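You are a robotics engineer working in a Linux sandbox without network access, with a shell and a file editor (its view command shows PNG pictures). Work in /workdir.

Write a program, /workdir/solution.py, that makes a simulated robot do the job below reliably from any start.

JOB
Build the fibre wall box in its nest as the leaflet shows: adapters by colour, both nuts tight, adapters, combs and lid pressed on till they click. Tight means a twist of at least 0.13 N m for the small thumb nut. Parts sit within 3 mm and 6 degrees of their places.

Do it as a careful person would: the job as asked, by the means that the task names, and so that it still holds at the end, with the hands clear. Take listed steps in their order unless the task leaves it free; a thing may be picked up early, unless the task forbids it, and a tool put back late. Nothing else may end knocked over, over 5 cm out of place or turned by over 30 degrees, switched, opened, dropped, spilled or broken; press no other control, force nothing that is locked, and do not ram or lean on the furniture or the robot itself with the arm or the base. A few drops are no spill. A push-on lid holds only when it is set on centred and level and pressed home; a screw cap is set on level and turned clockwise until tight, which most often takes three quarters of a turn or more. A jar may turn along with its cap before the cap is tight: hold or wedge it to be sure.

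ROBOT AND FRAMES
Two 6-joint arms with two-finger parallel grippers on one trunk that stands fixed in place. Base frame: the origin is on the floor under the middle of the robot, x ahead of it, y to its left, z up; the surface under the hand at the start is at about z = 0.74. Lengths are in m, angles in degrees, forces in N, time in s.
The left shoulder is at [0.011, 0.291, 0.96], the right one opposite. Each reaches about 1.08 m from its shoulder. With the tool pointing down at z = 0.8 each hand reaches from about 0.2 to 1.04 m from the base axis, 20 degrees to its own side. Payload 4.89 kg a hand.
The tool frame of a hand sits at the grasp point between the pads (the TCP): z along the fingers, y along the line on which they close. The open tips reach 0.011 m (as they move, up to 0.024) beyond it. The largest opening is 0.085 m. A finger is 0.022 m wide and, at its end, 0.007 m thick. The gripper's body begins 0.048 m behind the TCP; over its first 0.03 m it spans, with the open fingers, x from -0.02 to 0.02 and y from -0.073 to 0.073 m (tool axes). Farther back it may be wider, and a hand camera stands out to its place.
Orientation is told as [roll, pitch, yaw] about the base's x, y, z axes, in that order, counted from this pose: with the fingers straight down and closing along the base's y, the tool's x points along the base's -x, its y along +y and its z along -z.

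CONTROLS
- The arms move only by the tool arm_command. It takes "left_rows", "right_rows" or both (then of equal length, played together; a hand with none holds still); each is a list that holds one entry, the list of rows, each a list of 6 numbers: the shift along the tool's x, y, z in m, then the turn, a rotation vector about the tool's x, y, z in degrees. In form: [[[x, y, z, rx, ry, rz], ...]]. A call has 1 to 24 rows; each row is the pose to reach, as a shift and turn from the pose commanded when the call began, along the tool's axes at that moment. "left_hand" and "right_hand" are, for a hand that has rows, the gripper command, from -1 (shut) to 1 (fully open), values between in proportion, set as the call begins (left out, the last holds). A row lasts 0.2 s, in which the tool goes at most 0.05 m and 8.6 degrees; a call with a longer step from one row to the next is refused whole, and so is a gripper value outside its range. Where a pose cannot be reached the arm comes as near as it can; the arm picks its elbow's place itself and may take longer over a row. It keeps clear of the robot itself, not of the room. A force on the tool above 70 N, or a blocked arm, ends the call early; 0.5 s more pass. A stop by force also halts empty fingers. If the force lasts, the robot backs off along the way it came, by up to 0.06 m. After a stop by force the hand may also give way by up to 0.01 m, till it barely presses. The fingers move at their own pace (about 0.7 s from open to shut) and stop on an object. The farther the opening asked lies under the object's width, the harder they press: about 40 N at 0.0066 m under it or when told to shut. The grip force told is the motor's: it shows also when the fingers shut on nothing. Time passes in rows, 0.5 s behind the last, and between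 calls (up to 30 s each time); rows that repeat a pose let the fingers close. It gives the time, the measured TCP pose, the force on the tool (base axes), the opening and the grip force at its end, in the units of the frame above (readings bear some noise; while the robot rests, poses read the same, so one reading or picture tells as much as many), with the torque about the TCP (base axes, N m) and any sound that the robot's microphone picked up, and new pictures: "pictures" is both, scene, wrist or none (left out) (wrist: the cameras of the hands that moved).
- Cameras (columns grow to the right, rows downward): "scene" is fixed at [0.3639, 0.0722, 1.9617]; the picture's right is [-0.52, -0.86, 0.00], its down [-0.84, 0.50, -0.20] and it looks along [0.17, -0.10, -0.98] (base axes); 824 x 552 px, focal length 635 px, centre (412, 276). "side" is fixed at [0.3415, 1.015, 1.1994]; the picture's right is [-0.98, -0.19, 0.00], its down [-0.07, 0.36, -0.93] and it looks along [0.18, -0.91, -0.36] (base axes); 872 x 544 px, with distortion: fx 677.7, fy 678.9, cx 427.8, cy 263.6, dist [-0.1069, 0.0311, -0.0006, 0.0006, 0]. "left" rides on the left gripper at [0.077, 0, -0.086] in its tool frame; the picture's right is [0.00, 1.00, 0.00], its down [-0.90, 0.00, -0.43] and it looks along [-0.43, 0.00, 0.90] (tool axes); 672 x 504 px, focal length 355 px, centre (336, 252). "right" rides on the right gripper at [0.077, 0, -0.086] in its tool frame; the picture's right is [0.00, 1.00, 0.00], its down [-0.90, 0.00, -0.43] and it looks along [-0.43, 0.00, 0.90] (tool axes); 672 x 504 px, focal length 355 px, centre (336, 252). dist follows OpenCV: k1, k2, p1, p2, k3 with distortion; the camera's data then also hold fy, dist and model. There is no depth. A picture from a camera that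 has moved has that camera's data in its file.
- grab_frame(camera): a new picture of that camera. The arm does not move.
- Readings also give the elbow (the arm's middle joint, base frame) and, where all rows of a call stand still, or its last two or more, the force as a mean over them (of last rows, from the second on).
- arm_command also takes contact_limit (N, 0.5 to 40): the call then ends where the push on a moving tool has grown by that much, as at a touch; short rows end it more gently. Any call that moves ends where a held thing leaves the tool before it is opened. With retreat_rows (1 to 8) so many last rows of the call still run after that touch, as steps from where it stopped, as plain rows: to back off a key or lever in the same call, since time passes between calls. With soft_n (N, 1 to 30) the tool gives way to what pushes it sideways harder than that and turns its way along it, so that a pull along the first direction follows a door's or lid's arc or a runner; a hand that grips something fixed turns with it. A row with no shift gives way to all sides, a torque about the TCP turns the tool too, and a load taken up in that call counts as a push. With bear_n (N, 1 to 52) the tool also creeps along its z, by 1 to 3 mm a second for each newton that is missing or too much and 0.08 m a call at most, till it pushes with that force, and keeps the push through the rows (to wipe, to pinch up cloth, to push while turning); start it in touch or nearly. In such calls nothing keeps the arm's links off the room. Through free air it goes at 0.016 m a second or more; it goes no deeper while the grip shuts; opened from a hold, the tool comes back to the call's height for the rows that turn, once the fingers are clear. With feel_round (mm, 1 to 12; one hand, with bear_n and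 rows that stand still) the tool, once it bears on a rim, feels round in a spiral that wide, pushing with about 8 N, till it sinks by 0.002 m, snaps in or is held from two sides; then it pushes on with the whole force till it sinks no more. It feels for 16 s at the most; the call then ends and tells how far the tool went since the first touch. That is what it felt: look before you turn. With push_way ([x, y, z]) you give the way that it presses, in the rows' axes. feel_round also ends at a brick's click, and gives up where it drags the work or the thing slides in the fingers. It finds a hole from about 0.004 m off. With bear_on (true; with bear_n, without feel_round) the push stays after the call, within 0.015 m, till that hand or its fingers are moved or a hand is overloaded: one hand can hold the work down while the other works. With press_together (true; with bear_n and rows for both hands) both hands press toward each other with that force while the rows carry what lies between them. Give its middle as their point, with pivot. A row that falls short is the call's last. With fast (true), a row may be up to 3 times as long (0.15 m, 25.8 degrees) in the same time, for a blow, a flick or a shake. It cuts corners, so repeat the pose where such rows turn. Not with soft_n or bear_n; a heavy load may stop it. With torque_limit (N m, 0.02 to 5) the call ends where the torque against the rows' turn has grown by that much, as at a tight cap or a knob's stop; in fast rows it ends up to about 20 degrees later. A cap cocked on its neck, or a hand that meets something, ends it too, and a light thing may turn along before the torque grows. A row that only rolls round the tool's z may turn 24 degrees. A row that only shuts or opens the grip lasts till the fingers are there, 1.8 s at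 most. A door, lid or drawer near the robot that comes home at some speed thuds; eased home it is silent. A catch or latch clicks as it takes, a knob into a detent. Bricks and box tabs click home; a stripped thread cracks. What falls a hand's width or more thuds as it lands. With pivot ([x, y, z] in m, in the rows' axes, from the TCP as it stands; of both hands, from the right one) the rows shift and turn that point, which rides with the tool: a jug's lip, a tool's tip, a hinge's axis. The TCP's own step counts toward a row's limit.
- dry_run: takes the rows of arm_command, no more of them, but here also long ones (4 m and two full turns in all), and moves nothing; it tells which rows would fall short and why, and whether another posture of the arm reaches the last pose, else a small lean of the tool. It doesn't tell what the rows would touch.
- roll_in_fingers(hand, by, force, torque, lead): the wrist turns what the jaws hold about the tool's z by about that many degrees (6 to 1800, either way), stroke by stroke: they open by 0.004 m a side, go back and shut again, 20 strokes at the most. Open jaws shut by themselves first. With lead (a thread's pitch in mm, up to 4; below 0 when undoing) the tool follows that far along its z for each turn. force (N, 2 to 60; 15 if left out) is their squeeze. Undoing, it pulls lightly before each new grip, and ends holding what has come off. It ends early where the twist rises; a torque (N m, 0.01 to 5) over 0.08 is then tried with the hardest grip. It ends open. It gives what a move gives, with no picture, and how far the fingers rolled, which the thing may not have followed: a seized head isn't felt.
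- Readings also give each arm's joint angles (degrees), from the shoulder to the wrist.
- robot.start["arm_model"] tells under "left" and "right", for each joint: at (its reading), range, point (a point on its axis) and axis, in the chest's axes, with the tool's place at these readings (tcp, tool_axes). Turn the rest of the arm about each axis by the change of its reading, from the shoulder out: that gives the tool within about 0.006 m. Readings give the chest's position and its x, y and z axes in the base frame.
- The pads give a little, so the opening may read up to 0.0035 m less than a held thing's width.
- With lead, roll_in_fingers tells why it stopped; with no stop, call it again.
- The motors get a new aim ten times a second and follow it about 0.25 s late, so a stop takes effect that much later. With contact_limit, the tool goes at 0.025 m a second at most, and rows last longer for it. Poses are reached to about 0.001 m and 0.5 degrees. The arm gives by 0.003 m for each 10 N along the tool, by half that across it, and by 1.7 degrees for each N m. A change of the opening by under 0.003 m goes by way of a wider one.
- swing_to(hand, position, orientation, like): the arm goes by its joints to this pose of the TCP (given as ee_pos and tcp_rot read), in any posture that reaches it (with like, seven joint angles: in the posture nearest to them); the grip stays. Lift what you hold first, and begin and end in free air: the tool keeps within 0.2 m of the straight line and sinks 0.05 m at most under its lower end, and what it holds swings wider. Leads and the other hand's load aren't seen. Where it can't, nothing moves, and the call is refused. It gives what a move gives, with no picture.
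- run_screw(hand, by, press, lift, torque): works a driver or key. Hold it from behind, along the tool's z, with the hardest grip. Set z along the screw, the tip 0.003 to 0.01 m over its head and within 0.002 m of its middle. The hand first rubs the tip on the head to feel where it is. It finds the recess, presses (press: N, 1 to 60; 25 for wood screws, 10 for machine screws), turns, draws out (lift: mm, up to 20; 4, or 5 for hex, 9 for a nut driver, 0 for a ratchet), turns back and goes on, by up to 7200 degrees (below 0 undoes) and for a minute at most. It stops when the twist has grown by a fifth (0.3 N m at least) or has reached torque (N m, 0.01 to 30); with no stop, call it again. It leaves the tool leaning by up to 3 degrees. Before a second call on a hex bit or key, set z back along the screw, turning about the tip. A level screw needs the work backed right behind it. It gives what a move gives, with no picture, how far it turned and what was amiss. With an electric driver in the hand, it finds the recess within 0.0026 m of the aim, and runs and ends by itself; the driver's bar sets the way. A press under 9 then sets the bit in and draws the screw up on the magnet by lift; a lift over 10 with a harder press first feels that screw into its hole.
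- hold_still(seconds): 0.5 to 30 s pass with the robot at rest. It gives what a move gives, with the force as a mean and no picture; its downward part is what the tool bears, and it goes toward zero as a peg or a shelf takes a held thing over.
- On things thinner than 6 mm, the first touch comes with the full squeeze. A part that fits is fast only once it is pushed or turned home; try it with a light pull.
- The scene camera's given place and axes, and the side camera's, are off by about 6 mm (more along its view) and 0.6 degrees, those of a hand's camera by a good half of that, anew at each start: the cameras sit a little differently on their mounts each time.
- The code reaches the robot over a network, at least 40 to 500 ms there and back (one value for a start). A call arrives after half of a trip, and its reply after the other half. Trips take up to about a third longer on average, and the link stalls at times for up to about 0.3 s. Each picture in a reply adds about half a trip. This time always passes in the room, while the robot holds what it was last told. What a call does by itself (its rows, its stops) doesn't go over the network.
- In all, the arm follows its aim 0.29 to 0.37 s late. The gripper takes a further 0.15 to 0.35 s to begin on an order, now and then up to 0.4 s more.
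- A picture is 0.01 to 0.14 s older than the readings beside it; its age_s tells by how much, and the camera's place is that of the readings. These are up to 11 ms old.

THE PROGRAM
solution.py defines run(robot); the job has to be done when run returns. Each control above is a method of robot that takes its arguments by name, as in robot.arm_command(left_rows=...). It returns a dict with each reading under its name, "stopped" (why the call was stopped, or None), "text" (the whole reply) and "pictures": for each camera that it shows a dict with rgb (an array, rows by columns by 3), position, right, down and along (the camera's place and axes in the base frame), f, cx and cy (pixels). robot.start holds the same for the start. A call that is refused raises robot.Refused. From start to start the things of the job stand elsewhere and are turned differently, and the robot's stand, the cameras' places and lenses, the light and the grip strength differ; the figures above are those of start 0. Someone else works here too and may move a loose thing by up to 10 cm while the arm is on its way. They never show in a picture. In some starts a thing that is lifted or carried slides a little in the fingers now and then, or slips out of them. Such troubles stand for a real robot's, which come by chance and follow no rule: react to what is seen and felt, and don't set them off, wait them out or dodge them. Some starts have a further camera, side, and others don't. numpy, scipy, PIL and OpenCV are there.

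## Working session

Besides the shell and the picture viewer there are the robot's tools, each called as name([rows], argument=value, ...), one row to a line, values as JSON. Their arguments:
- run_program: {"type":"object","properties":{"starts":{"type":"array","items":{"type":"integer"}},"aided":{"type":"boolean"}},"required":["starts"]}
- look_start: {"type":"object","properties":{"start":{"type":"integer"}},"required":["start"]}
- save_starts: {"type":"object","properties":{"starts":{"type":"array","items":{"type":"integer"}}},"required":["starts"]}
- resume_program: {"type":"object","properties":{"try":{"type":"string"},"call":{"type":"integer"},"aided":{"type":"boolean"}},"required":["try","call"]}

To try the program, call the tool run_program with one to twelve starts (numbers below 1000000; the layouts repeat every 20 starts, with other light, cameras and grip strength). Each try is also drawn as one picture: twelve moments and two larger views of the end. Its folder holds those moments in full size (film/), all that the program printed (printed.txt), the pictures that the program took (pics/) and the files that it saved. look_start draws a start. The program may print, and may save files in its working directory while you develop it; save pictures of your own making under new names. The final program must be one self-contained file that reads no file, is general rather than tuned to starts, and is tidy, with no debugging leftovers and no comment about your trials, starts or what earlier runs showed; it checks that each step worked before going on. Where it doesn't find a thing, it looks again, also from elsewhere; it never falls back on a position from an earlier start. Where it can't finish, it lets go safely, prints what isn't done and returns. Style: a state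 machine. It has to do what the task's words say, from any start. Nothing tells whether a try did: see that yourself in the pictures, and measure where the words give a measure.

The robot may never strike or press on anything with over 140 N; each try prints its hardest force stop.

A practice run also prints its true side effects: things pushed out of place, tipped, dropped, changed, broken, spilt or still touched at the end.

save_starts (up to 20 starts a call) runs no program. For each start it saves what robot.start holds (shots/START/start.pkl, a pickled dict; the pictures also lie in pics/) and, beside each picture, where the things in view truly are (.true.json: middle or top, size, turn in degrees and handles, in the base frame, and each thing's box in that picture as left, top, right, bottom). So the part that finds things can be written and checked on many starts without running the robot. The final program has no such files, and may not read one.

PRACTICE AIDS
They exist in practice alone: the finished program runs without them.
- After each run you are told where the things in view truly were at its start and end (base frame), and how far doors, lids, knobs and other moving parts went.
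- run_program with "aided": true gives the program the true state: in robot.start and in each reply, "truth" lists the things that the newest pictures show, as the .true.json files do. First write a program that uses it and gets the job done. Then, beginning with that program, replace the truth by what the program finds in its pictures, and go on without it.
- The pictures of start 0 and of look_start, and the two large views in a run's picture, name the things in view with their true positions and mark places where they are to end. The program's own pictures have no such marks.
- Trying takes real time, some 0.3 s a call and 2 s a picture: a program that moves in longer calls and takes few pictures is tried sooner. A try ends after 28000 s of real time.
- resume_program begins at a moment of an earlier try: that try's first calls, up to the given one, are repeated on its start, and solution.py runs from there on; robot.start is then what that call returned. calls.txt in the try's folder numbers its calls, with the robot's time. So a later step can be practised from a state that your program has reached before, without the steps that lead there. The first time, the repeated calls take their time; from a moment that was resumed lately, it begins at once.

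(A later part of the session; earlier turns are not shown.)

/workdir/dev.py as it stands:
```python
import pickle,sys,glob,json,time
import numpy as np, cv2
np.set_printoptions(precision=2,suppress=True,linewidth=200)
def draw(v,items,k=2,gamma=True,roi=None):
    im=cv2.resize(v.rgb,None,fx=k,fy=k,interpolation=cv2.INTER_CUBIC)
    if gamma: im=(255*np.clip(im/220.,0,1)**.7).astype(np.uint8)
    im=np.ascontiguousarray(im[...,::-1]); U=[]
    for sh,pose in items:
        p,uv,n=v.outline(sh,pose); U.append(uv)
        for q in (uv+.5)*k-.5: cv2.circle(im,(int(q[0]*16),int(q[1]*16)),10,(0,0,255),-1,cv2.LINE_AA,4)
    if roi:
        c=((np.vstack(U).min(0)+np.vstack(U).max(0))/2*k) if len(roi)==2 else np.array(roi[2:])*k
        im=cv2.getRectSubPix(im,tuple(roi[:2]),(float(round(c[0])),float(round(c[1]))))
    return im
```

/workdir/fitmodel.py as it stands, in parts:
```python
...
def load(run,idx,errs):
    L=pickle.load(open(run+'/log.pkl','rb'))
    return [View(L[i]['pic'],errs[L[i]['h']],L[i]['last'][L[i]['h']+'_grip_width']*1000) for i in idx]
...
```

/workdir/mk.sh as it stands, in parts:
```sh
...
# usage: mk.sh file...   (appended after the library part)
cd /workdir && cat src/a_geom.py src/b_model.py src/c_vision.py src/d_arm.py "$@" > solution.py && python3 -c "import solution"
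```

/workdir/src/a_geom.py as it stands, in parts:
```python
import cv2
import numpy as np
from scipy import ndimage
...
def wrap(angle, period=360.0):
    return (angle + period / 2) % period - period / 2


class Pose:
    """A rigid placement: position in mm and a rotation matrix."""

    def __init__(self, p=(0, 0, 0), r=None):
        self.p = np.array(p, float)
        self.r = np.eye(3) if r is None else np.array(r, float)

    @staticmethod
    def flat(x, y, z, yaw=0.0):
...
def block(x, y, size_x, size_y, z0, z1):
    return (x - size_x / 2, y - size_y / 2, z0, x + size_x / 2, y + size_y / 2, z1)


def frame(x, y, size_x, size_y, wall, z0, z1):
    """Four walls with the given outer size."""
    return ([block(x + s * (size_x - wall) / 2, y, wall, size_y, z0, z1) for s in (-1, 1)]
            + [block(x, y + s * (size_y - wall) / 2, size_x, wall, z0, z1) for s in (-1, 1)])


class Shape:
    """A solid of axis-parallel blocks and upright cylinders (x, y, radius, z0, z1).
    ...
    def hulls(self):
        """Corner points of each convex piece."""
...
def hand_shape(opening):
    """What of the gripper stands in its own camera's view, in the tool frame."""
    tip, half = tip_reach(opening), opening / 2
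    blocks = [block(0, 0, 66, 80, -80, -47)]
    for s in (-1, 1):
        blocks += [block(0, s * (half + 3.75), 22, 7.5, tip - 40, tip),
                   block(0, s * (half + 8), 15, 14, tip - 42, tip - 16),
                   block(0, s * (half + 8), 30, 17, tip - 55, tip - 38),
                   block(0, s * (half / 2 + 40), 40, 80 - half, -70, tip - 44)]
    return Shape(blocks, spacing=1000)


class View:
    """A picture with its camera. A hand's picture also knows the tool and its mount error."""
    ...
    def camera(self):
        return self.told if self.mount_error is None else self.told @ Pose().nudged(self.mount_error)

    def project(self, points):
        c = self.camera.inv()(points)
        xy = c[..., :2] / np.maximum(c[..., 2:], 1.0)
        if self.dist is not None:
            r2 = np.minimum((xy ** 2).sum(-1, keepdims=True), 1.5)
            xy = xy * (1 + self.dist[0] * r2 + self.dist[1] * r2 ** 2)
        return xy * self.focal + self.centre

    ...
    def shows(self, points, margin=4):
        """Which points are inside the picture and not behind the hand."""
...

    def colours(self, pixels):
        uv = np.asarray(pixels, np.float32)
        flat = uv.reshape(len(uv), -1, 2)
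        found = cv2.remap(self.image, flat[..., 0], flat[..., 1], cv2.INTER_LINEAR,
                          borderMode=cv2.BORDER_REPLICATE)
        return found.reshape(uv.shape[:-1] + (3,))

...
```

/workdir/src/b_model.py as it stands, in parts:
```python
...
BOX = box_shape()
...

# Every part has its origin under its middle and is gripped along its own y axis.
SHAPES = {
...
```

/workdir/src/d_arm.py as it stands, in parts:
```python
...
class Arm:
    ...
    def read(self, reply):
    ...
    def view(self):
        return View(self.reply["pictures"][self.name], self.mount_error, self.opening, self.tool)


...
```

```bash
cd /workdir
python3 - <<'EOF'
s=open('src/b_model.py').read()
s=s[:s.index('# Every part has')]
s+='''

@dataclass(frozen=True, eq=False)
class Kind:
    """A sort of part. Its origin is under its middle, and it is gripped along its own y axis."""
    name: str
    shape: Shape
    paint: str
    tip_height: float
    round: bool = False

    @property
    def size(self):
        return self.shape.high - self.shape.low

    @property
    def free_axes(self):
        """The shifts and turns in which it can be seen to move on a level surface."""
        return np.eye(6)[[0, 1] if self.round else [0, 1, 5]]


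ADAPTER_SHAPE = Shape([block(0, 0, 12.4, 27.4, 0, 9.3), block(0, 0, 21.9, 2.9, 0, 9.3)], spacing=0.8)
GROMMET = Kind("grommet", Shape([block(0, s * 4.4, 22, 4.15, 0, 14) for s in (-1, 1)]
                                + [block(0, 0, 15, 10, 0, 14)], spacing=0.8), "black", 3.0)
BLUE_ADAPTER = Kind("blue adapter", ADAPTER_SHAPE, "blue", 1.5)
GREEN_ADAPTER = Kind("green adapter", ADAPTER_SHAPE, "green", 1.5)
BAR = Kind("clamp bar", Shape([block(0, 0, 73.8, 15.6, 0, 7.9)],
                              rings=[(s * 29, 0, 3.3, 7.9) for s in (-1, 1)]), "grey", 1.5)
NUT = Kind("thumb nut", Shape(cylinders=[(0, 0, 8.75, 1.8, 10.8), (0, 0, 7, 0, 12)],
                              rings=[(0, 0, 3.2, 12)], spacing=0.8), "yellow", 3.5, True)
SPLITTER = Kind("splitter", Shape([block(0, 0, 79.6, 19.7, 0, 13)]), "grey", 5.0)
SPOOL = Kind("spool", Shape(cylinders=[(0, 0, 21.95, 0, 1.8), (0, 0, 21.95, 12, 13.7),
                                       (0, 0, 18, 0, 13.7)], rings=[(0, 0, 5.4, 13.7)]),
             "yellow", 1.2, True)
CASSETTE = Kind("cassette", Shape([block(0, 0, 170.2, 56, 0, 2.6)] + frame(0, 0, 170.2, 56, 1.9, 0, 8.7),
                                  rings=[(s * 72, 0, 3.5, 2.6) for s in (-1, 1)]), "grey", 1.5)
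COMB = Kind("comb", Shape([block(0, 0, 29.8, 23.7, 0, 6.8)]
                          + [block(4.66 * i, 0, 1.85, 23.7, 0, 10.8) for i in range(-3, 4)],
                          spacing=1.2), "orange", 3.5)
COVER = Kind("cassette cover", Shape([block(0, 0, 170.2, 55.8, 0, 8.6)],
                                     rings=[(s * 72, 0, 3.5, 8.6) for s in (-1, 1)]), "grey", 1.5)
LID = Kind("lid", Shape([block(0, 0, 169.7, 220, 0, 30.1)], [(0, 0, 13.9, 30, 47)]), "grey", 32.0)
KINDS_BY_SIZE = (LID, CASSETTE, COVER, SPLITTER, SPOOL, BAR, COMB, BLUE_ADAPTER, GREEN_ADAPTER,
                 GROMMET, NUT)


@dataclass(eq=False)
class Part:
    kind: Kind
    pose: Pose
'''
open('src/b_model.py','w').write(s)
s=open('src/a_geom.py').read()
s=s.replace("import cv2\n","from dataclasses import dataclass\n\nimport cv2\n")
s=s.replace('''    def colours(self, pixels):''','''    def cover(self, shape, pose):
        """Mask of the pixels that the shape covers."""
        mask = np.zeros(self.rgb.shape[:2], np.uint8)
        for hull in shape.hulls():
            corners = np.clip(self.project(pose(hull)), -20000, 20000)
            cv2.fillConvexPoly(mask, cv2.convexHull(np.int32(np.round(corners * 8))), 1, shift=3)
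        return mask > 0

    def clear(self):
        """Mask of the pixels that the hand leaves free."""
        return ~grown(self.cover(self.hand, self.tool), 4)

    def colours(self, pixels):''')
s=s.replace('''class Pose:''','''def grown(mask, radius):
    disc = cv2.getStructuringElement(cv2.MORPH_ELLIPSE, (2 * radius + 1,) * 2)
    return cv2.dilate(mask.astype(np.uint8), disc) > 0


class Pose:''')
open('src/a_geom.py','w').write(s)
EOF
cat > src/c2_find.py <<'EOF'


# ---------------------------------------------------------------- finding the parts

def tones(view):
    """Log brightness, log blue over red and log blue over green of every pixel."""
    log = np.log(view.image + 6)
    return np.stack([log.mean(2), log[..., 2] - log[..., 0], log[..., 2] - log[..., 1]], -1)


def bench_tone(views):
    """The bench's blue as this camera renders it."""
    pixels = np.vstack([tones(view)[view.clear()][::7] for view in views])
    tone = np.median(pixels[(pixels[:, 1] > 0.38) & (pixels[:, 2] > 0.12)], 0)
    return np.median(pixels[(abs(pixels[:, 1:] - tone[1:]) < (0.15, 0.08)).all(1)], 0)


def paints(relative):
    """Masks of the colours that occur, from tones relative to the bench's."""
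    light, over_red, over_green = np.moveaxis(relative, -1, 0)
    redness = over_green - over_red
    warm = (over_red < -0.8) | ((over_green < -0.45) & (redness > 0.2))
    green = (over_green < -0.3) & (redness < -0.1)
    blue = (over_green > 0.13) & (over_red > 0.05)
    grey = ~warm & ~green & (over_red + 1.5 * over_green < -0.4)
    return {"bench": ~(warm | green | blue | grey), "blue": blue, "green": green, "grey": grey,
            "black": grey & (light < -0.4), "yellow": warm & (redness < 0.66),
            "orange": warm & (redness > 0.6)}


class Chart:
    """A picture laid out on a level plane, one cell to the mm, rows along x."""

    def __init__(self, view, tone, z):
        self.view, self.z, self.eye = view, z, view.camera.p
        radius = int(1.7 * (self.eye[2] - z))
        self.corner = np.round(self.eye[:2]) - radius
        x, y = np.mgrid[:2 * radius, :2 * radius].astype(np.float32)
        points = np.stack([x + self.corner[0], y + self.corner[1], 0 * x + z], -1)
        uv = view.project(points).astype(np.float32)
        relative = cv2.remap(tones(view) - np.float32(tone), uv, None, cv2.INTER_LINEAR)
        self.seen = cv2.remap(np.uint8(view.clear()), uv, None, cv2.INTER_NEAREST) > 0
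        self.seen &= np.hypot(x - radius, y - radius) < radius
        self.light = relative[..., 0]
        self.paints = paints(relative)
        self.taken = np.zeros_like(self.seen)

    def shadow(self, shape, pose, corner=None, size=None, cell=1):
        """The cells that the shape covers, on the whole chart or on a patch of it."""
        corner = self.corner if corner is None else corner
        mask = np.zeros(size or self.seen.shape, np.uint8)
        for hull in shape.hulls():
            ray = pose(hull) - self.eye
            flat = self.eye + ray * (self.z - self.eye[2]) / np.minimum(ray[:, 2:], -10)
            cells = (flat[:, 1::-1] - corner[::-1]) / cell
            cv2.fillConvexPoly(mask, cv2.convexHull(np.int32(np.round(cells * 8))), 1, shift=3)
        return mask > 0

    def take(self, shape, pose):
        self.taken |= grown(self.shadow(shape, pose), 2)

    def share(self, part, paint):
        """How much of the part's place has this paint, and how much of it is in sight."""
        place = self.shadow(part.kind.shape, part.pose)
        in_sight = place & self.seen
        if not in_sight.any():
            return 0.0, 0.0
        return self.paints[paint][in_sight].mean(), in_sight.sum() / place.sum()

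    def match(self, kind, patch):
        """The best place for this kind around a patch of its paint: score and pose."""
        cell = int(np.clip(kind.size[1] / 25, 1, 4))
        half = int((0.6 * np.hypot(*kind.size[:2]) + 1.3 * kind.size[2] + 6) / cell)
        margin = half * cell
        cells = np.argwhere(patch)
        low, high = cells.min(0) - margin, cells.max(0) + margin + 1
        middle = self.corner + np.round(cells.mean(0))
        known = self.seen & ~self.taken

        def evidence(paint):
            signed = np.pad(np.float32(known) * (2 * np.float32(self.paints[paint]) - 1), margin)
            return np.ascontiguousarray(signed[low[0] + margin:high[0] + margin:cell,
                                               low[1] + margin:high[1] + margin:cell])

        painted, bare = evidence(kind.paint), evidence("bench")
        best = (-1.0, None)
        for yaw in (0,) if kind.round else range(0, 180, 4 if kind.size[0] > 50 else 10):
            pose = Pose.flat(*middle, self.z, yaw)
            body = self.shadow(kind.shape, pose, middle - margin, (2 * half + 1,) * 2, cell)
            inside, ring = ~grown(~body, 1), grown(body, 3) & ~body
            score = sum(cv2.matchTemplate(signed, np.float32(mask) / mask.sum(), cv2.TM_CCORR) / 2
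                        for signed, mask in ((painted, inside), (bare, ring)))
            at = np.array(np.unravel_index(score.argmax(), score.shape))
            if score.max() > best[0]:
                best = (float(score.max()), Pose.flat(*(self.corner + low + margin + at * cell), self.z, yaw))
        return best

    def shade_fits(self, part):
        """Tells the grey parts of like size apart by their brightness."""
        light = self.light[self.shadow(part.kind.shape, part.pose) & self.seen]
        if part.kind in (CASSETTE, COVER):
            return (np.percentile(light, 40) > 0.25) == (part.kind is CASSETTE)
        if part.kind in (SPLITTER, BAR):
            return (np.percentile(light, 40) < -0.35) == (part.kind is SPLITTER)
        return True

    def find_parts(self):
        """The parts that lie on the chart's plane outside the taken cells."""
        parts = []
        for kind in KINDS_BY_SIZE:
            area = kind.size[0] * kind.size[1]
            mask = self.paints[kind.paint] & self.seen & ~self.taken
            labels, _ = ndimage.label(~grown(~grown(mask, 1), 2))
            counts = np.bincount(labels.ravel())
            for label in np.flatnonzero((counts > 0.25 * area) & (counts < 8 * area)):
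                patch = labels == label
                if label == 0 or (area < 1000 and (grown(patch, 4) & ~self.seen).any()):
                    continue
                while (patch & ~self.taken).sum() > 0.25 * area:
                    score, pose = self.match(kind, patch & ~self.taken)
                    if score < 0.6 or not self.shade_fits(Part(kind, pose)):
                        break
                    parts.append(Part(kind, pose))
                    parts[-1].score = score
                    self.take(kind.shape, pose)
        return parts
EOF
cat > lib.py <<'EOF'
import glob,pickle,time,json,sys
for f in ('a_geom','b_model','c_vision','c2_find','d_arm'): exec(open(f'/workdir/src/{f}.py').read())
from dev import draw
NAMES={'cable grommet':GROMMET,'fibre spool':SPOOL,'splitter module':SPLITTER,'cable clamp bar':BAR,'white splice cassette':CASSETTE,'cassette cover':COVER,'blue adapter':BLUE_ADAPTER,'green adapter':GREEN_ADAPTER,'small thumb nut':NUT,'splice comb':COMB}
def true_parts(things):
    if isinstance(things,dict): things=things['things']
    return [Part(NAMES[t['name']],Pose.flat(t['centre'][0]*1000,t['centre'][1]*1000,740,t['yaw']+(90 if t['name']=='splice comb' else 0))) for t in things if t['name'] in NAMES]
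def layout(s):
    P=[]
    for f in glob.glob(f'/workdir/shots/{s%20}/pics/*.true.json'):
        for p in true_parts(json.load(open(f))):
            if not any(np.linalg.norm(q.pose.p-p.pose.p)<3 for q in P): P.append(p)
    return P
def mkview(e,me): return View(e['pic'],np.array(me),e['opening'],Pose(*e['tool']))
def survey(d):
    L=pickle.load(open(d+'/log.pkl','rb')); R={e['h']:e for e in L if e['tag']=='result'}
    return [(e['h'],mkview(e,R[e['h']]['me'])) for e in L if e['tag']=='survey'],Pose(*R['right']['box']),L
EOF
cat > t1.py <<'EOF'
from lib import *
COL={'bench':(60,60,60),'blue':(255,0,0),'green':(0,200,0),'grey':(200,200,200),'black':(120,0,120),'yellow':(0,255,255),'orange':(0,110,255)}
V,box,L=survey(sys.argv[1]); ims=[]
tone={h:bench_tone([v for g,v in V if g==h]) for h in('left','right')}
for h,v in V:
    im=np.zeros(v.rgb.shape,np.uint8)
    for k,m in paints(tones(v)-tone[h]).items(): im[m]=COL[k]
    c=~v.clear(); im[c]=(v.rgb[c][:,::-1]*1.5).clip(0,255)
    ims.append(im)
cv2.imwrite('v/a.png',np.vstack([np.hstack(ims[:3]),np.hstack(ims[3:])]))
EOF
python3 t1.py runs/008_start29
```

```text
(no output)
```

View /workdir/v/a.png

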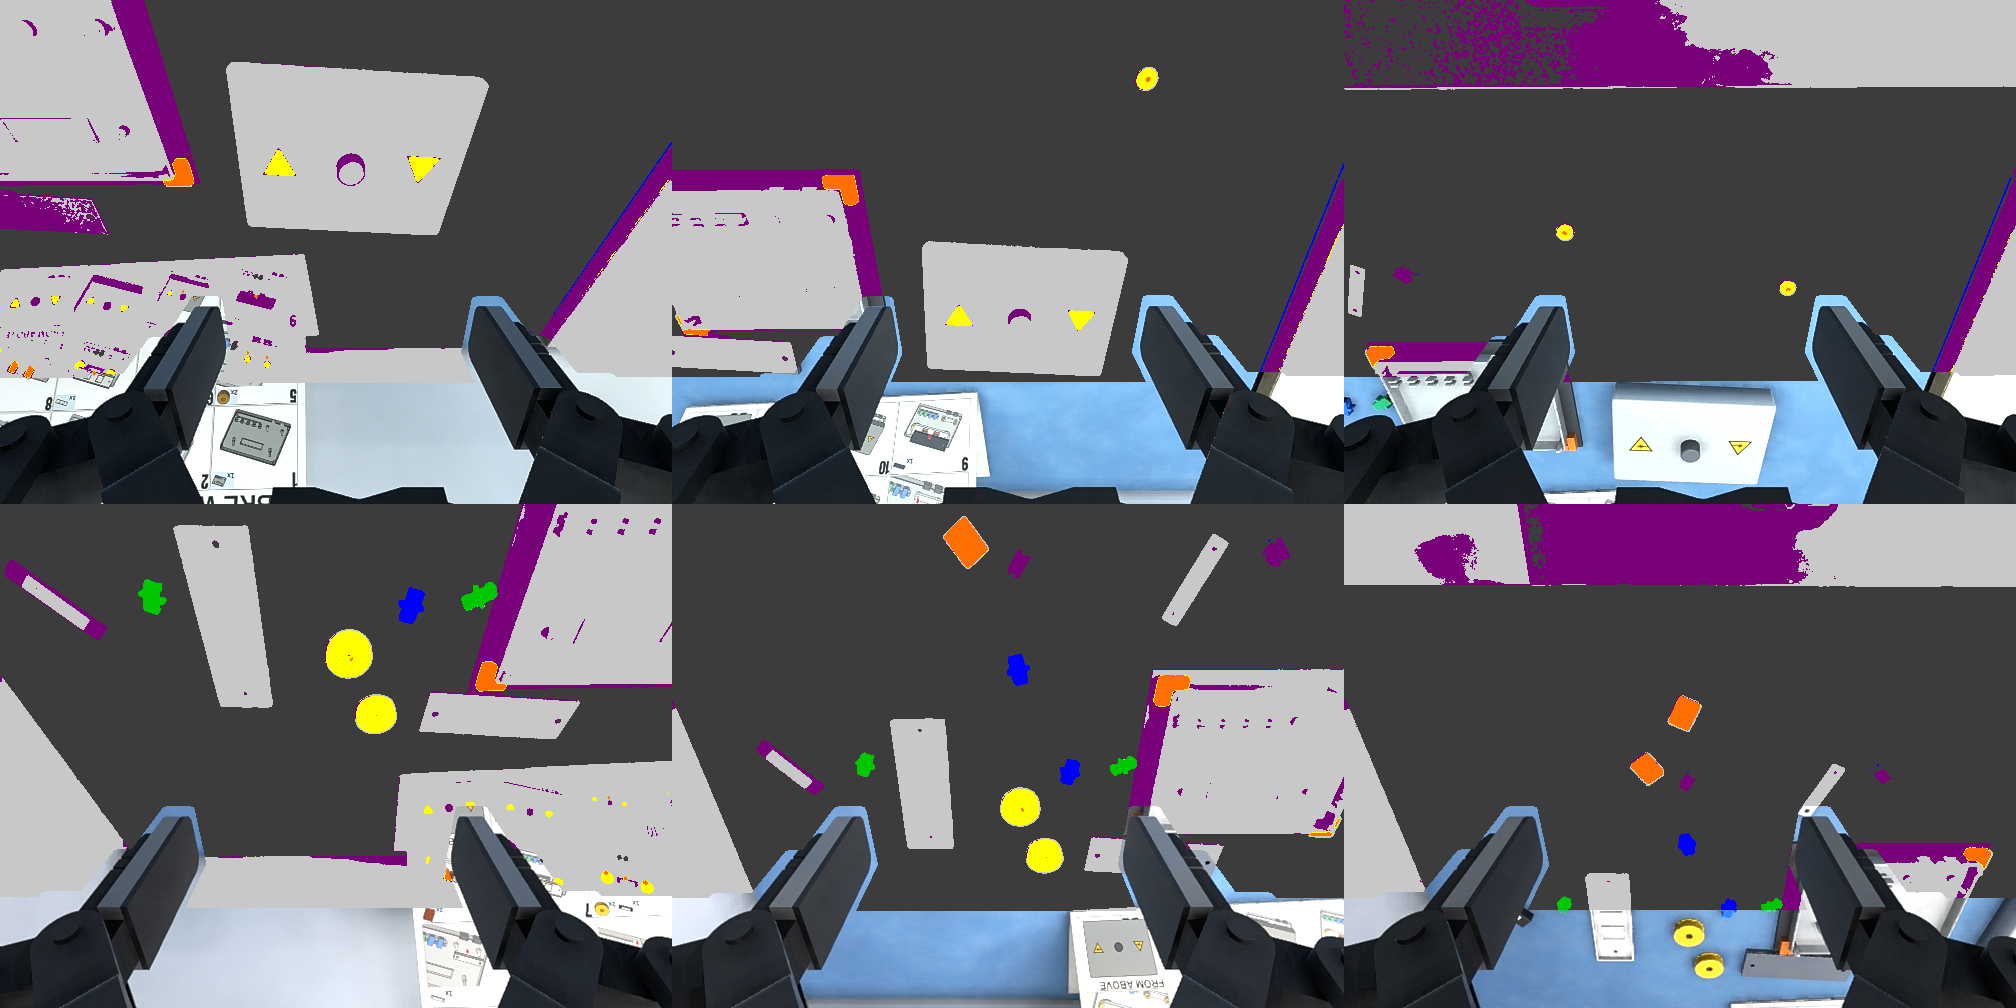

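```bash
cd /workdir && python3 - <<'EOF'
s=open('src/a_geom.py').read()
a=s.index("    blocks = [block(0, 0, 66, 80"); b=s.index("    return Shape(blocks, spacing=1000)")
s=s[:a]+'''    blocks = [block(0, 0, 36, 76, -80, -49)]
    for s in (-1, 1):
        blocks += [block(0, s * (half + 3.75), 22, 7.5, tip - 38, tip),
                   block(0, s * (half + 7), 15, 12, tip - 42, tip - 12),
                   block(0, s * (half + 6), 22, 17, tip - 55, tip - 38)]
        for share in np.linspace(0, 1, 5):
            blocks += [block(0, s * np.interp(share, (0, 1), (half + 17, 36 + 0.55 * half)), 25, 14,
                             -70, np.interp(share, (0, 1), (tip - 39, -38))),
                       block(0, s * np.interp(share, (0, 1), (half + 6, 13)), 36, 13,
                             -70, np.interp(share, (0, 1), (tip - 48, -55)))]
'''+s[b:]
open('src/a_geom.py','w').write(s)
EOF
cat > t2.py <<'EOF'
from lib import *
L=pickle.load(open('runs/007_start0/log.pkl','rb'))
V,box,_=survey('runs/008_start29')
vs=[V[1][1]]+[mkview(L[i],L[i]['me']) for i in (49,50,19,0,51)]
ims=[]
for v in vs:
    im=np.ascontiguousarray((255*np.clip(v.rgb/220.,0,1)**.6).astype(np.uint8)[...,::-1])
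    c,_=cv2.findContours(np.uint8(v.cover(v.hand,v.tool)),cv2.RETR_LIST,cv2.CHAIN_APPROX_NONE); cv2.drawContours(im,c,-1,(0,0,255),1); ims.append(im[240:]); print(v.opening)
cv2.imwrite('v/a.png',np.vstack([np.hstack(ims[i:i+2]) for i in (0,2,4)]))
EOF
python3 t2.py
```

```text
85.1
64.0
44.4
28.0
31.8
0.0
```

View /workdir/v/a.png

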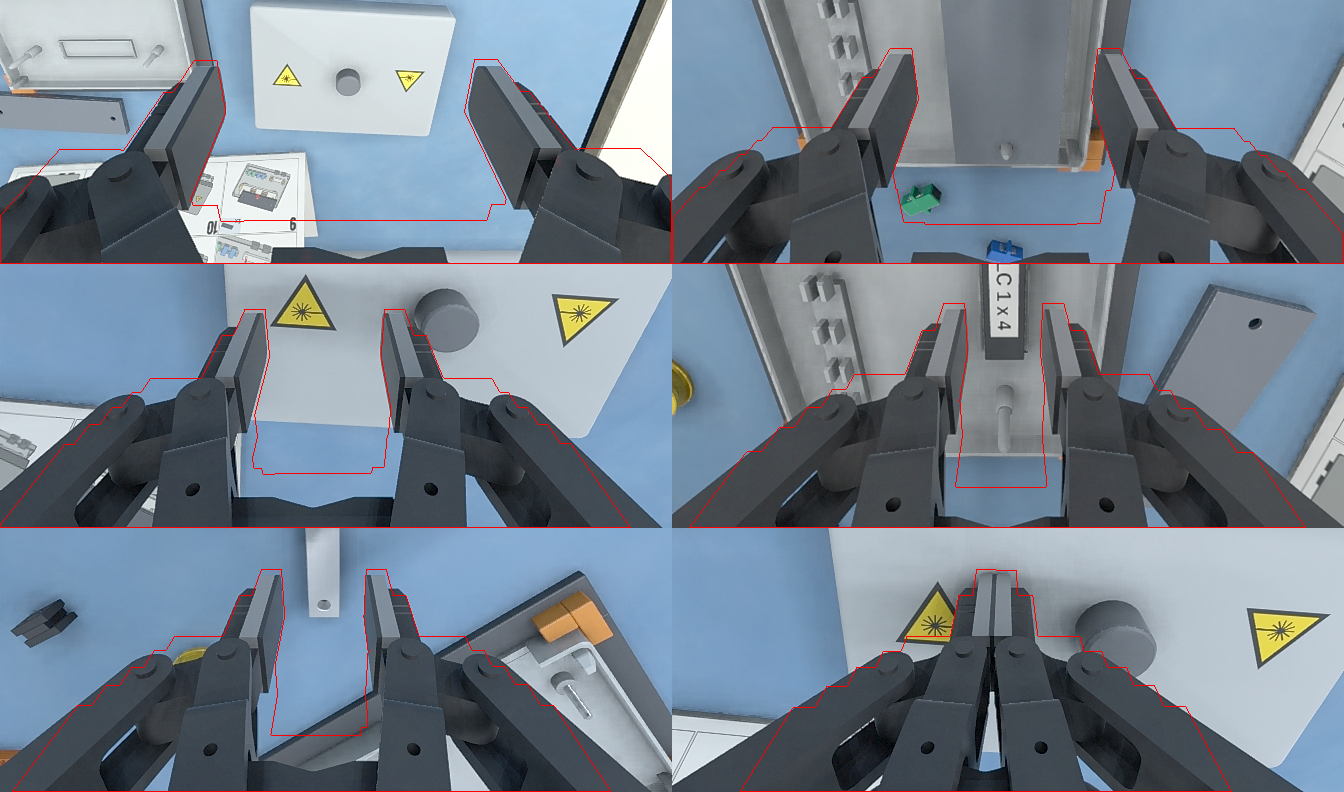

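```bash
cd /workdir && sed -i 's/(half + 17, 36 + 0.55 \* half)/(half + 17, 44 + 0.4 * half)/' src/a_geom.py && cat >> src/c2_find.py <<'EOF'


class Bench:
    """The bench top as the survey shows it, with the wall on its right and the leaflet on it."""

    CORNER, CELL, CELLS = np.array([150.0, -800.0]), 4, (300, 400)

    def __init__(self, charts, nest):
        x, y = np.indices(self.CELLS) * self.CELL + self.CORNER[:, None, None]
        blue = np.zeros(self.CELLS, bool)
        for chart in charts:
            blue |= ndimage.map_coordinates(chart.paints["bench"] & chart.seen,
                                            [x - chart.corner[0], y - chart.corner[1]], order=0)
        labels, _ = ndimage.label(ndimage.binary_opening(blue))
        top = labels == 1 + np.bincount(labels.ravel())[1:].argmax()
        self.top = ndimage.binary_fill_holes(top)
        self.z = nest.p[2]
        beside = top.any(1) & (abs(x[:, 0] - nest.p[0]) < 200)
        self.wall_y = float(np.median(np.where(top, y, np.inf).min(1)[beside]))
        self.leaflet, self.leaflet_width = self.find_leaflet(y[0], np.where(top, x, 0).max(0), nest)

    def find_leaflet(self, y, end_x, nest):
        """The middle of the leaflet's foot and its width, from where the blue ends behind the nest."""
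        ahead = (end_x > nest.p[0] + 100) & (end_x < nest.p[0] + 330) & (abs(y - nest.p[1]) < 400)
        best = (0, None)
        for yaw in np.arange(-15, 15.1, 0.5):
            foot = end_x + y * np.tan(np.radians(yaw))
            for level in np.unique(np.round(foot[ahead] / 2) * 2):
                on_line = ahead & (abs(foot - level) < 3)
                if on_line.sum() > best[0]:
                    best = (on_line.sum(), (yaw, level, foot, on_line))
        if best[0] < 30:
            return None, 0.0
        yaw, level, foot, on_line = best[1]
        runs, _ = ndimage.label(foot < level + 25)
        span = y[runs == np.bincount(runs[on_line]).argmax()]
        return (Pose.flat(level - span.mean() * np.tan(np.radians(yaw)), span.mean(), self.z, yaw),
                float(np.ptp(span)))

    def holds(self, points):
        """Whether all these points are over the bench top."""
        cells = ((points[:, :2] - self.CORNER) / self.CELL).T
        return bool(ndimage.map_coordinates(self.top, cells, order=0).all())
EOF
cat > t3.py <<'EOF'
from lib import *
for d in sorted(glob.glob('runs/008_*')):
    V,box,L=survey(d); s=int(d.split('start')[1]); T=layout(s); t0=time.time()
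    tone={h:bench_tone([v for g,v in V if g==h]) for h in('left','right')}
    C=[Chart(v,tone[h],box.p[2]) for h,v in V]; t1=time.time()
    B=Bench(C,box); t2=time.time()
    print(s,'wall',B.wall_y,'leaf',B.leaflet.p[:2],round(B.leaflet.yaw,1),B.leaflet_width,'box',box.p[:2].round())
    hit={id(t):[] for t in T}; lids=[]
    for i,c in enumerate(C):
        c.take(BOX,box)
        for p in c.find_parts():
            if p.kind is LID: lids.append(np.r_[p.pose.p[:2],p.pose.yaw,round(p.score,2)].tolist()); continue
            t=min(T,key=lambda t:np.linalg.norm(t.pose.p[:2]-p.pose.p[:2])); e=np.linalg.norm(t.pose.p[:2]-p.pose.p[:2]); a=0 if p.kind.round else abs(wrap(t.pose.yaw-p.pose.yaw,180))
            if t.kind is not p.kind or e>4 or a>10: print('   BAD view',i,p.kind.name,p.pose.p[:2],round(p.score,2),'near',t.kind.name,round(e,1),round(a))
            else: hit[id(t)].append(round(p.score,2))
    print('   weak',[(t.kind.name,hit[id(t)]) for t in T if max(hit[id(t)]+[0])<.8],'lid',np.round(lids,1).tolist(),'time',round(t1-t0,1),round(t2-t1,1),round(time.time()-t2,1))
EOF
python3 t3.py
```

```text
21 wall -628.0 leaf [925.88  14.  ] 0.5 356.0 box [697.  -5.]Traceback (most recent call last):
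  File "/workdir/t3.py", line 11, in <module>
    for p in c.find_parts():
             ~~~~~~~~~~~~^^
  File "<string>", line 120, in find_parts
  File "<string>", line 91, in match
  File "<string>", line 91, in <genexpr>
cv2.error: OpenCV(4.12.0) /io/opencv/modules/imgproc/src/templmatch.cpp:1168: error: (-215:Assertion failed) (depth == CV_8U || depth == CV_32F) && type == _templ.type() && _img.dims() <= 2 in function 'matchTemplate'
```

```bash
cd /workdir && sed -i 's|np.float32(mask) / mask.sum()|np.float32(mask / mask.sum())|' src/c2_find.py && python3 t3.py
```

```text
21 wall -628.0 leaf [925.88  14.  ] 0.5 356.0 box [697.  -5.]
   BAD view 2 clamp bar [935. 183.] 0.65 near cassette cover 179.7 1
   BAD view 3 clamp bar [ 768. -197.] 0.7 near splitter 5.0 1
   BAD view 5 clamp bar [ 770. -199.] 0.79 near splitter 6.1 3
   BAD view 5 green adapter [ 801. -287.] 0.78 near green adapter 3.2 16
   BAD view 5 grommet [ 528. -150.] 0.63 near grommet 1.4 16
   weak [('grommet', []), ('spool', [0.69]), ('spool', [0.7]), ('thumb nut', [0.79]), ('comb', [0.71, 0.73]), ('comb', [0.69, 0.66])] lid [[792.0, 277.0, 164.0, 0.8], [789.0, 278.0, 164.0, 0.9], [792.0, 275.0, 164.0, 0.9]] time 2.9 0.1 30.3
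23 wall -576.0 leaf [985.42  66.  ] 0.5 364.0 box [747.  45.]
   BAD view 1 cassette cover [908.   5.] 0.67 near cassette cover 4.1 0
   BAD view 4 grommet [ 796. -456.] 0.73 near grommet 1.0 17
   BAD view 5 grommet [ 797. -455.] 0.66 near grommet 1.0 33
   weak [('grommet', []), ('spool', [0.63]), ('spool', [0.6]), ('splitter', [0.78]), ('thumb nut', [0.78]), ('thumb nut', [0.7]), ('comb', [0.77]), ('comb', [0.7, 0.7])] lid [[837.0, 307.0, -0.0, 1.0], [838.0, 308.0, -0.0, 0.9], [836.0, 309.0, -0.0, 0.7]] time 3.0 0.1 29.3
24 wall -628.0 leaf [975.81  22.  ] 0.5 356.0 box [747.  -5.]
   BAD view 0 cassette cover [910. -56.] 0.66 near cassette cover 4.1 1
   weak [('spool', [0.69]), ('spool', []), ('splitter', [0.66, 0.62]), ('thumb nut', [0.79]), ('comb', [0.63, 0.68]), ('comb', [0.72, 0.7])] lid [[787.0, 275.0, 24.0, 0.8], [788.0, 276.0, 24.0, 0.9], [787.0, 275.0, 24.0, 0.8]] time 1.8 0.1 25.3
26 wall -576.0 leaf [969.43  42.  ] 3.5 356.0 box [747.  45.]
   BAD view 2 splitter [532. -62.] 0.63 near splitter 7.3 1
   BAD view 5 splitter [ 339. -348.] 0.6 near comb 245.9 46
   BAD view 5 clamp bar [533. -49.] 0.86 near splitter 6.7 1
   BAD view 5 grommet [ 618. -416.] 0.6 near grommet 0.0 14
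   weak [('grommet', [0.78]), ('spool', [0.65, 0.71, 0.61]), ('spool', []), ('splitter', []), ('thumb nut', [0.74]), ('thumb nut', [0.79]), ('comb', [0.69, 0.73])] lid [[792.0, 316.0, 96.0, 0.7], [792.0, 318.0, 96.0, 1.0], [790.0, 317.0, 96.0, 0.9]] time 1.6 0.1 26.9
27 wall -628.0 leaf [973.34 -76.  ] -0.5 360.0 box [747.  -5.]
   BAD view 2 grommet [562.   6.] 0.65 near grommet 1.0 17
   BAD view 5 grommet [561.   6.] 0.61 near grommet 2.0 13
   weak [('grommet', []), ('spool', []), ('spool', []), ('green adapter', [0.73, 0.65]), ('thumb nut', [0.77, 0.76]), ('comb', [0.65]), ('comb', [0.7])] lid [[796.0, 384.0, 144.0, 0.8], [795.0, 388.0, 140.0, 0.9], [793.0, 388.0, 140.0, 0.7]] time 1.6 0.1 28.9
29 wall -628.0 leaf [1022.41   26.  ] 3.5 380.0 box [797.  -5.]
   BAD view 1 cassette cover [938. -96.] 0.68 near cassette cover 5.4 1
   BAD view 4 grommet [594. -43.] 0.68 near grommet 2.2 17
   BAD view 5 green adapter [ 804. -148.] 0.62 near green adapter 2.0 11
   BAD view 5 grommet [ 603. -268.] 0.66 near grommet 1.0 11
   weak [('grommet', []), ('spool', [0.62]), ('spool', [0.64]), ('splitter', [0.67, 0.68]), ('green adapter', [0.74, 0.72]), ('thumb nut', [0.76]), ('comb', [0.7]), ('comb', [0.77, 0.75])] lid [[865.0, 289.0, 176.0, 1.0], [863.0, 289.0, 176.0, 1.0]] time 1.9 0.1 24.9
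32 wall -580.0 leaf [878.32  32.  ] 3.0 344.0 box [647.  45.]
   BAD view 2 grommet [514.  39.] 0.65 near grommet 3.6 15
   BAD view 3 grommet [ 788. -226.] 0.72 near grommet 1.0 16
   BAD view 4 grommet [ 789. -226.] 0.62 near grommet 2.0 26
   BAD view 5 clamp bar [ 516. -152.] 0.9 near splitter 5.1 0
   BAD view 5 grommet [512.  42.] 0.62 near grommet 0.0 15
   weak [('grommet', []), ('grommet', []), ('spool', [0.63]), ('spool', [0.65]), ('splitter', []), ('clamp bar', [0.7]), ('green adapter', [0.65, 0.73]), ('thumb nut', [0.77, 0.75]), ('comb', [0.72]), ('comb', [0.74])] lid [[753.0, 289.0, 176.0, 0.9], [753.0, 291.0, 176.0, 0.8]] time 1.8 0.1 19.7
34 wall -576.0 leaf [986.58  66.  ] -0.5 364.0 box [747.  45.]
   BAD view 5 clamp bar [ 541. -267.] 0.61 near splitter 1.4 2
   weak [('grommet', [0.7]), ('spool', [0.62]), ('spool', [0.62]), ('splitter', []), ('thumb nut', [0.75]), ('comb', [0.72]), ('comb', [0.7])] lid [[790.0, 285.0, 100.0, 0.7], [790.0, 285.0, 100.0, 0.9], [793.0, 285.0, 100.0, 0.9]] time 2.0 0.1 25.6
38 wall -628.0 leaf [1037.91  -10.  ] -0.5 380.0 box [797.  -5.]
   BAD view 0 cassette cover [938.  -7.] 0.81 near cassette cover 5.1 0
   weak [('grommet', [0.67]), ('grommet', []), ('spool', []), ('spool', [0.72]), ('cassette cover', [0.77]), ('thumb nut', [0.78, 0.74]), ('comb', [0.64, 0.66]), ('comb', [0.73])] lid [[846.0, 229.0, 80.0, 0.9], [844.0, 227.0, 80.0, 0.9]] time 2.0 0.1 27.1
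```

```bash
cd /workdir && cat > t4.py <<'EOF'
from lib import *
COL={'bench':(60,60,60),'blue':(255,0,0),'green':(0,200,0),'grey':(200,200,200),'black':(120,0,120),'yellow':(0,255,255),'orange':(0,110,255)}
ims=[]
for s,kinds in ((21,(SPLITTER,GROMMET,SPOOL)),(26,(SPLITTER,GROMMET,COMB)),(32,(SPLITTER,GROMMET,GREEN_ADAPTER)),(34,(SPLITTER,GROMMET,NUT)),(38,(COVER,GROMMET,SPOOL))):
    V,box,L=survey(f'runs/008_start{s}'); T=layout(s)
    tone={h:bench_tone([v for g,v in V if g==h]) for h in('left','right')}
    for k in kinds:
        t=[t for t in T if t.kind is k][0]
        h,v=min([(h,v) for h,v in V if v.shows(t.pose.p[None],20)[0]],key=lambda hv:np.linalg.norm(hv[1].camera.p-t.pose.p))
        f=tones(v)-tone[h]; im=np.zeros(v.rgb.shape,np.uint8)
        for n,m in paints(f).items(): im[m]=COL[n]
        uv=v.project(t.pose((0,0,6))); c=tuple(map(float,uv.round()))
        print(s,k.name,tone[h],cv2.getRectSubPix(np.float32(f[...,0]),(1,1),tuple(map(float,v.project(t.pose((k.size[0]*.4,0,k.size[2]))))))[0],v.colours(v.project(t.pose((k.size[0]*.4,0,k.size[2])))[None])[0])
        ims.append(cv2.resize(np.hstack([cv2.getRectSubPix(x,(80,64),c) for x in (np.ascontiguousarray(v.rgb[...,::-1]),im)]),None,fx=3,fy=3,interpolation=cv2.INTER_NEAREST))
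cv2.imwrite('v/a.png',np.vstack([np.hstack(ims[i:i+3]) for i in range(0,15,3)]))
EOF
python3 t4.py
```

```text
21 splitter [4.78 0.71 0.3 ] [-0.3] [73.11 81.83 90.14]
21 grommet [4.78 0.71 0.3 ] [-0.08] [ 76.21 104.92 135.77]
21 spool [4.78 0.71 0.3 ] [0.31] [221.46 207.8   79.64]
26 splitter [4.56 0.45 0.19] [-0.4] [60.32 58.38 55.29]
26 grommet [4.74 0.53 0.23] [-1.41] [22.55 23.07 24.01]
26 comb [4.56 0.45 0.19] [-0.43] [106.37  52.09  30.57]
32 splitter [4.52 0.58 0.26] [-0.42] [52.46 54.72 55.5 ]
32 grommet [4.66 0.57 0.25] [-0.43] [50.72 63.69 77.89]
32 green adapter [4.52 0.58 0.26] [-0.15] [ 43.27 102.98  84.71]
34 splitter [4.52 0.66 0.28] [-0.55] [43.22 47.31 51.3 ]
34 grommet [4.52 0.66 0.28] [-1.39] [10.45 17.94 25.  ]
34 thumb nut [4.73 0.61 0.24] [-0.26] [80.8  86.7  77.66]
38 cassette cover [4.72 0.63 0.26] [-0.41] [60.38 70.38 78.56]
38 grommet [4.72 0.63 0.26] [-1.86] [ 9.81 12.33 14.01]
38 spool [4.72 0.63 0.26] [0.12] [195.87 176.46  48.75]
```

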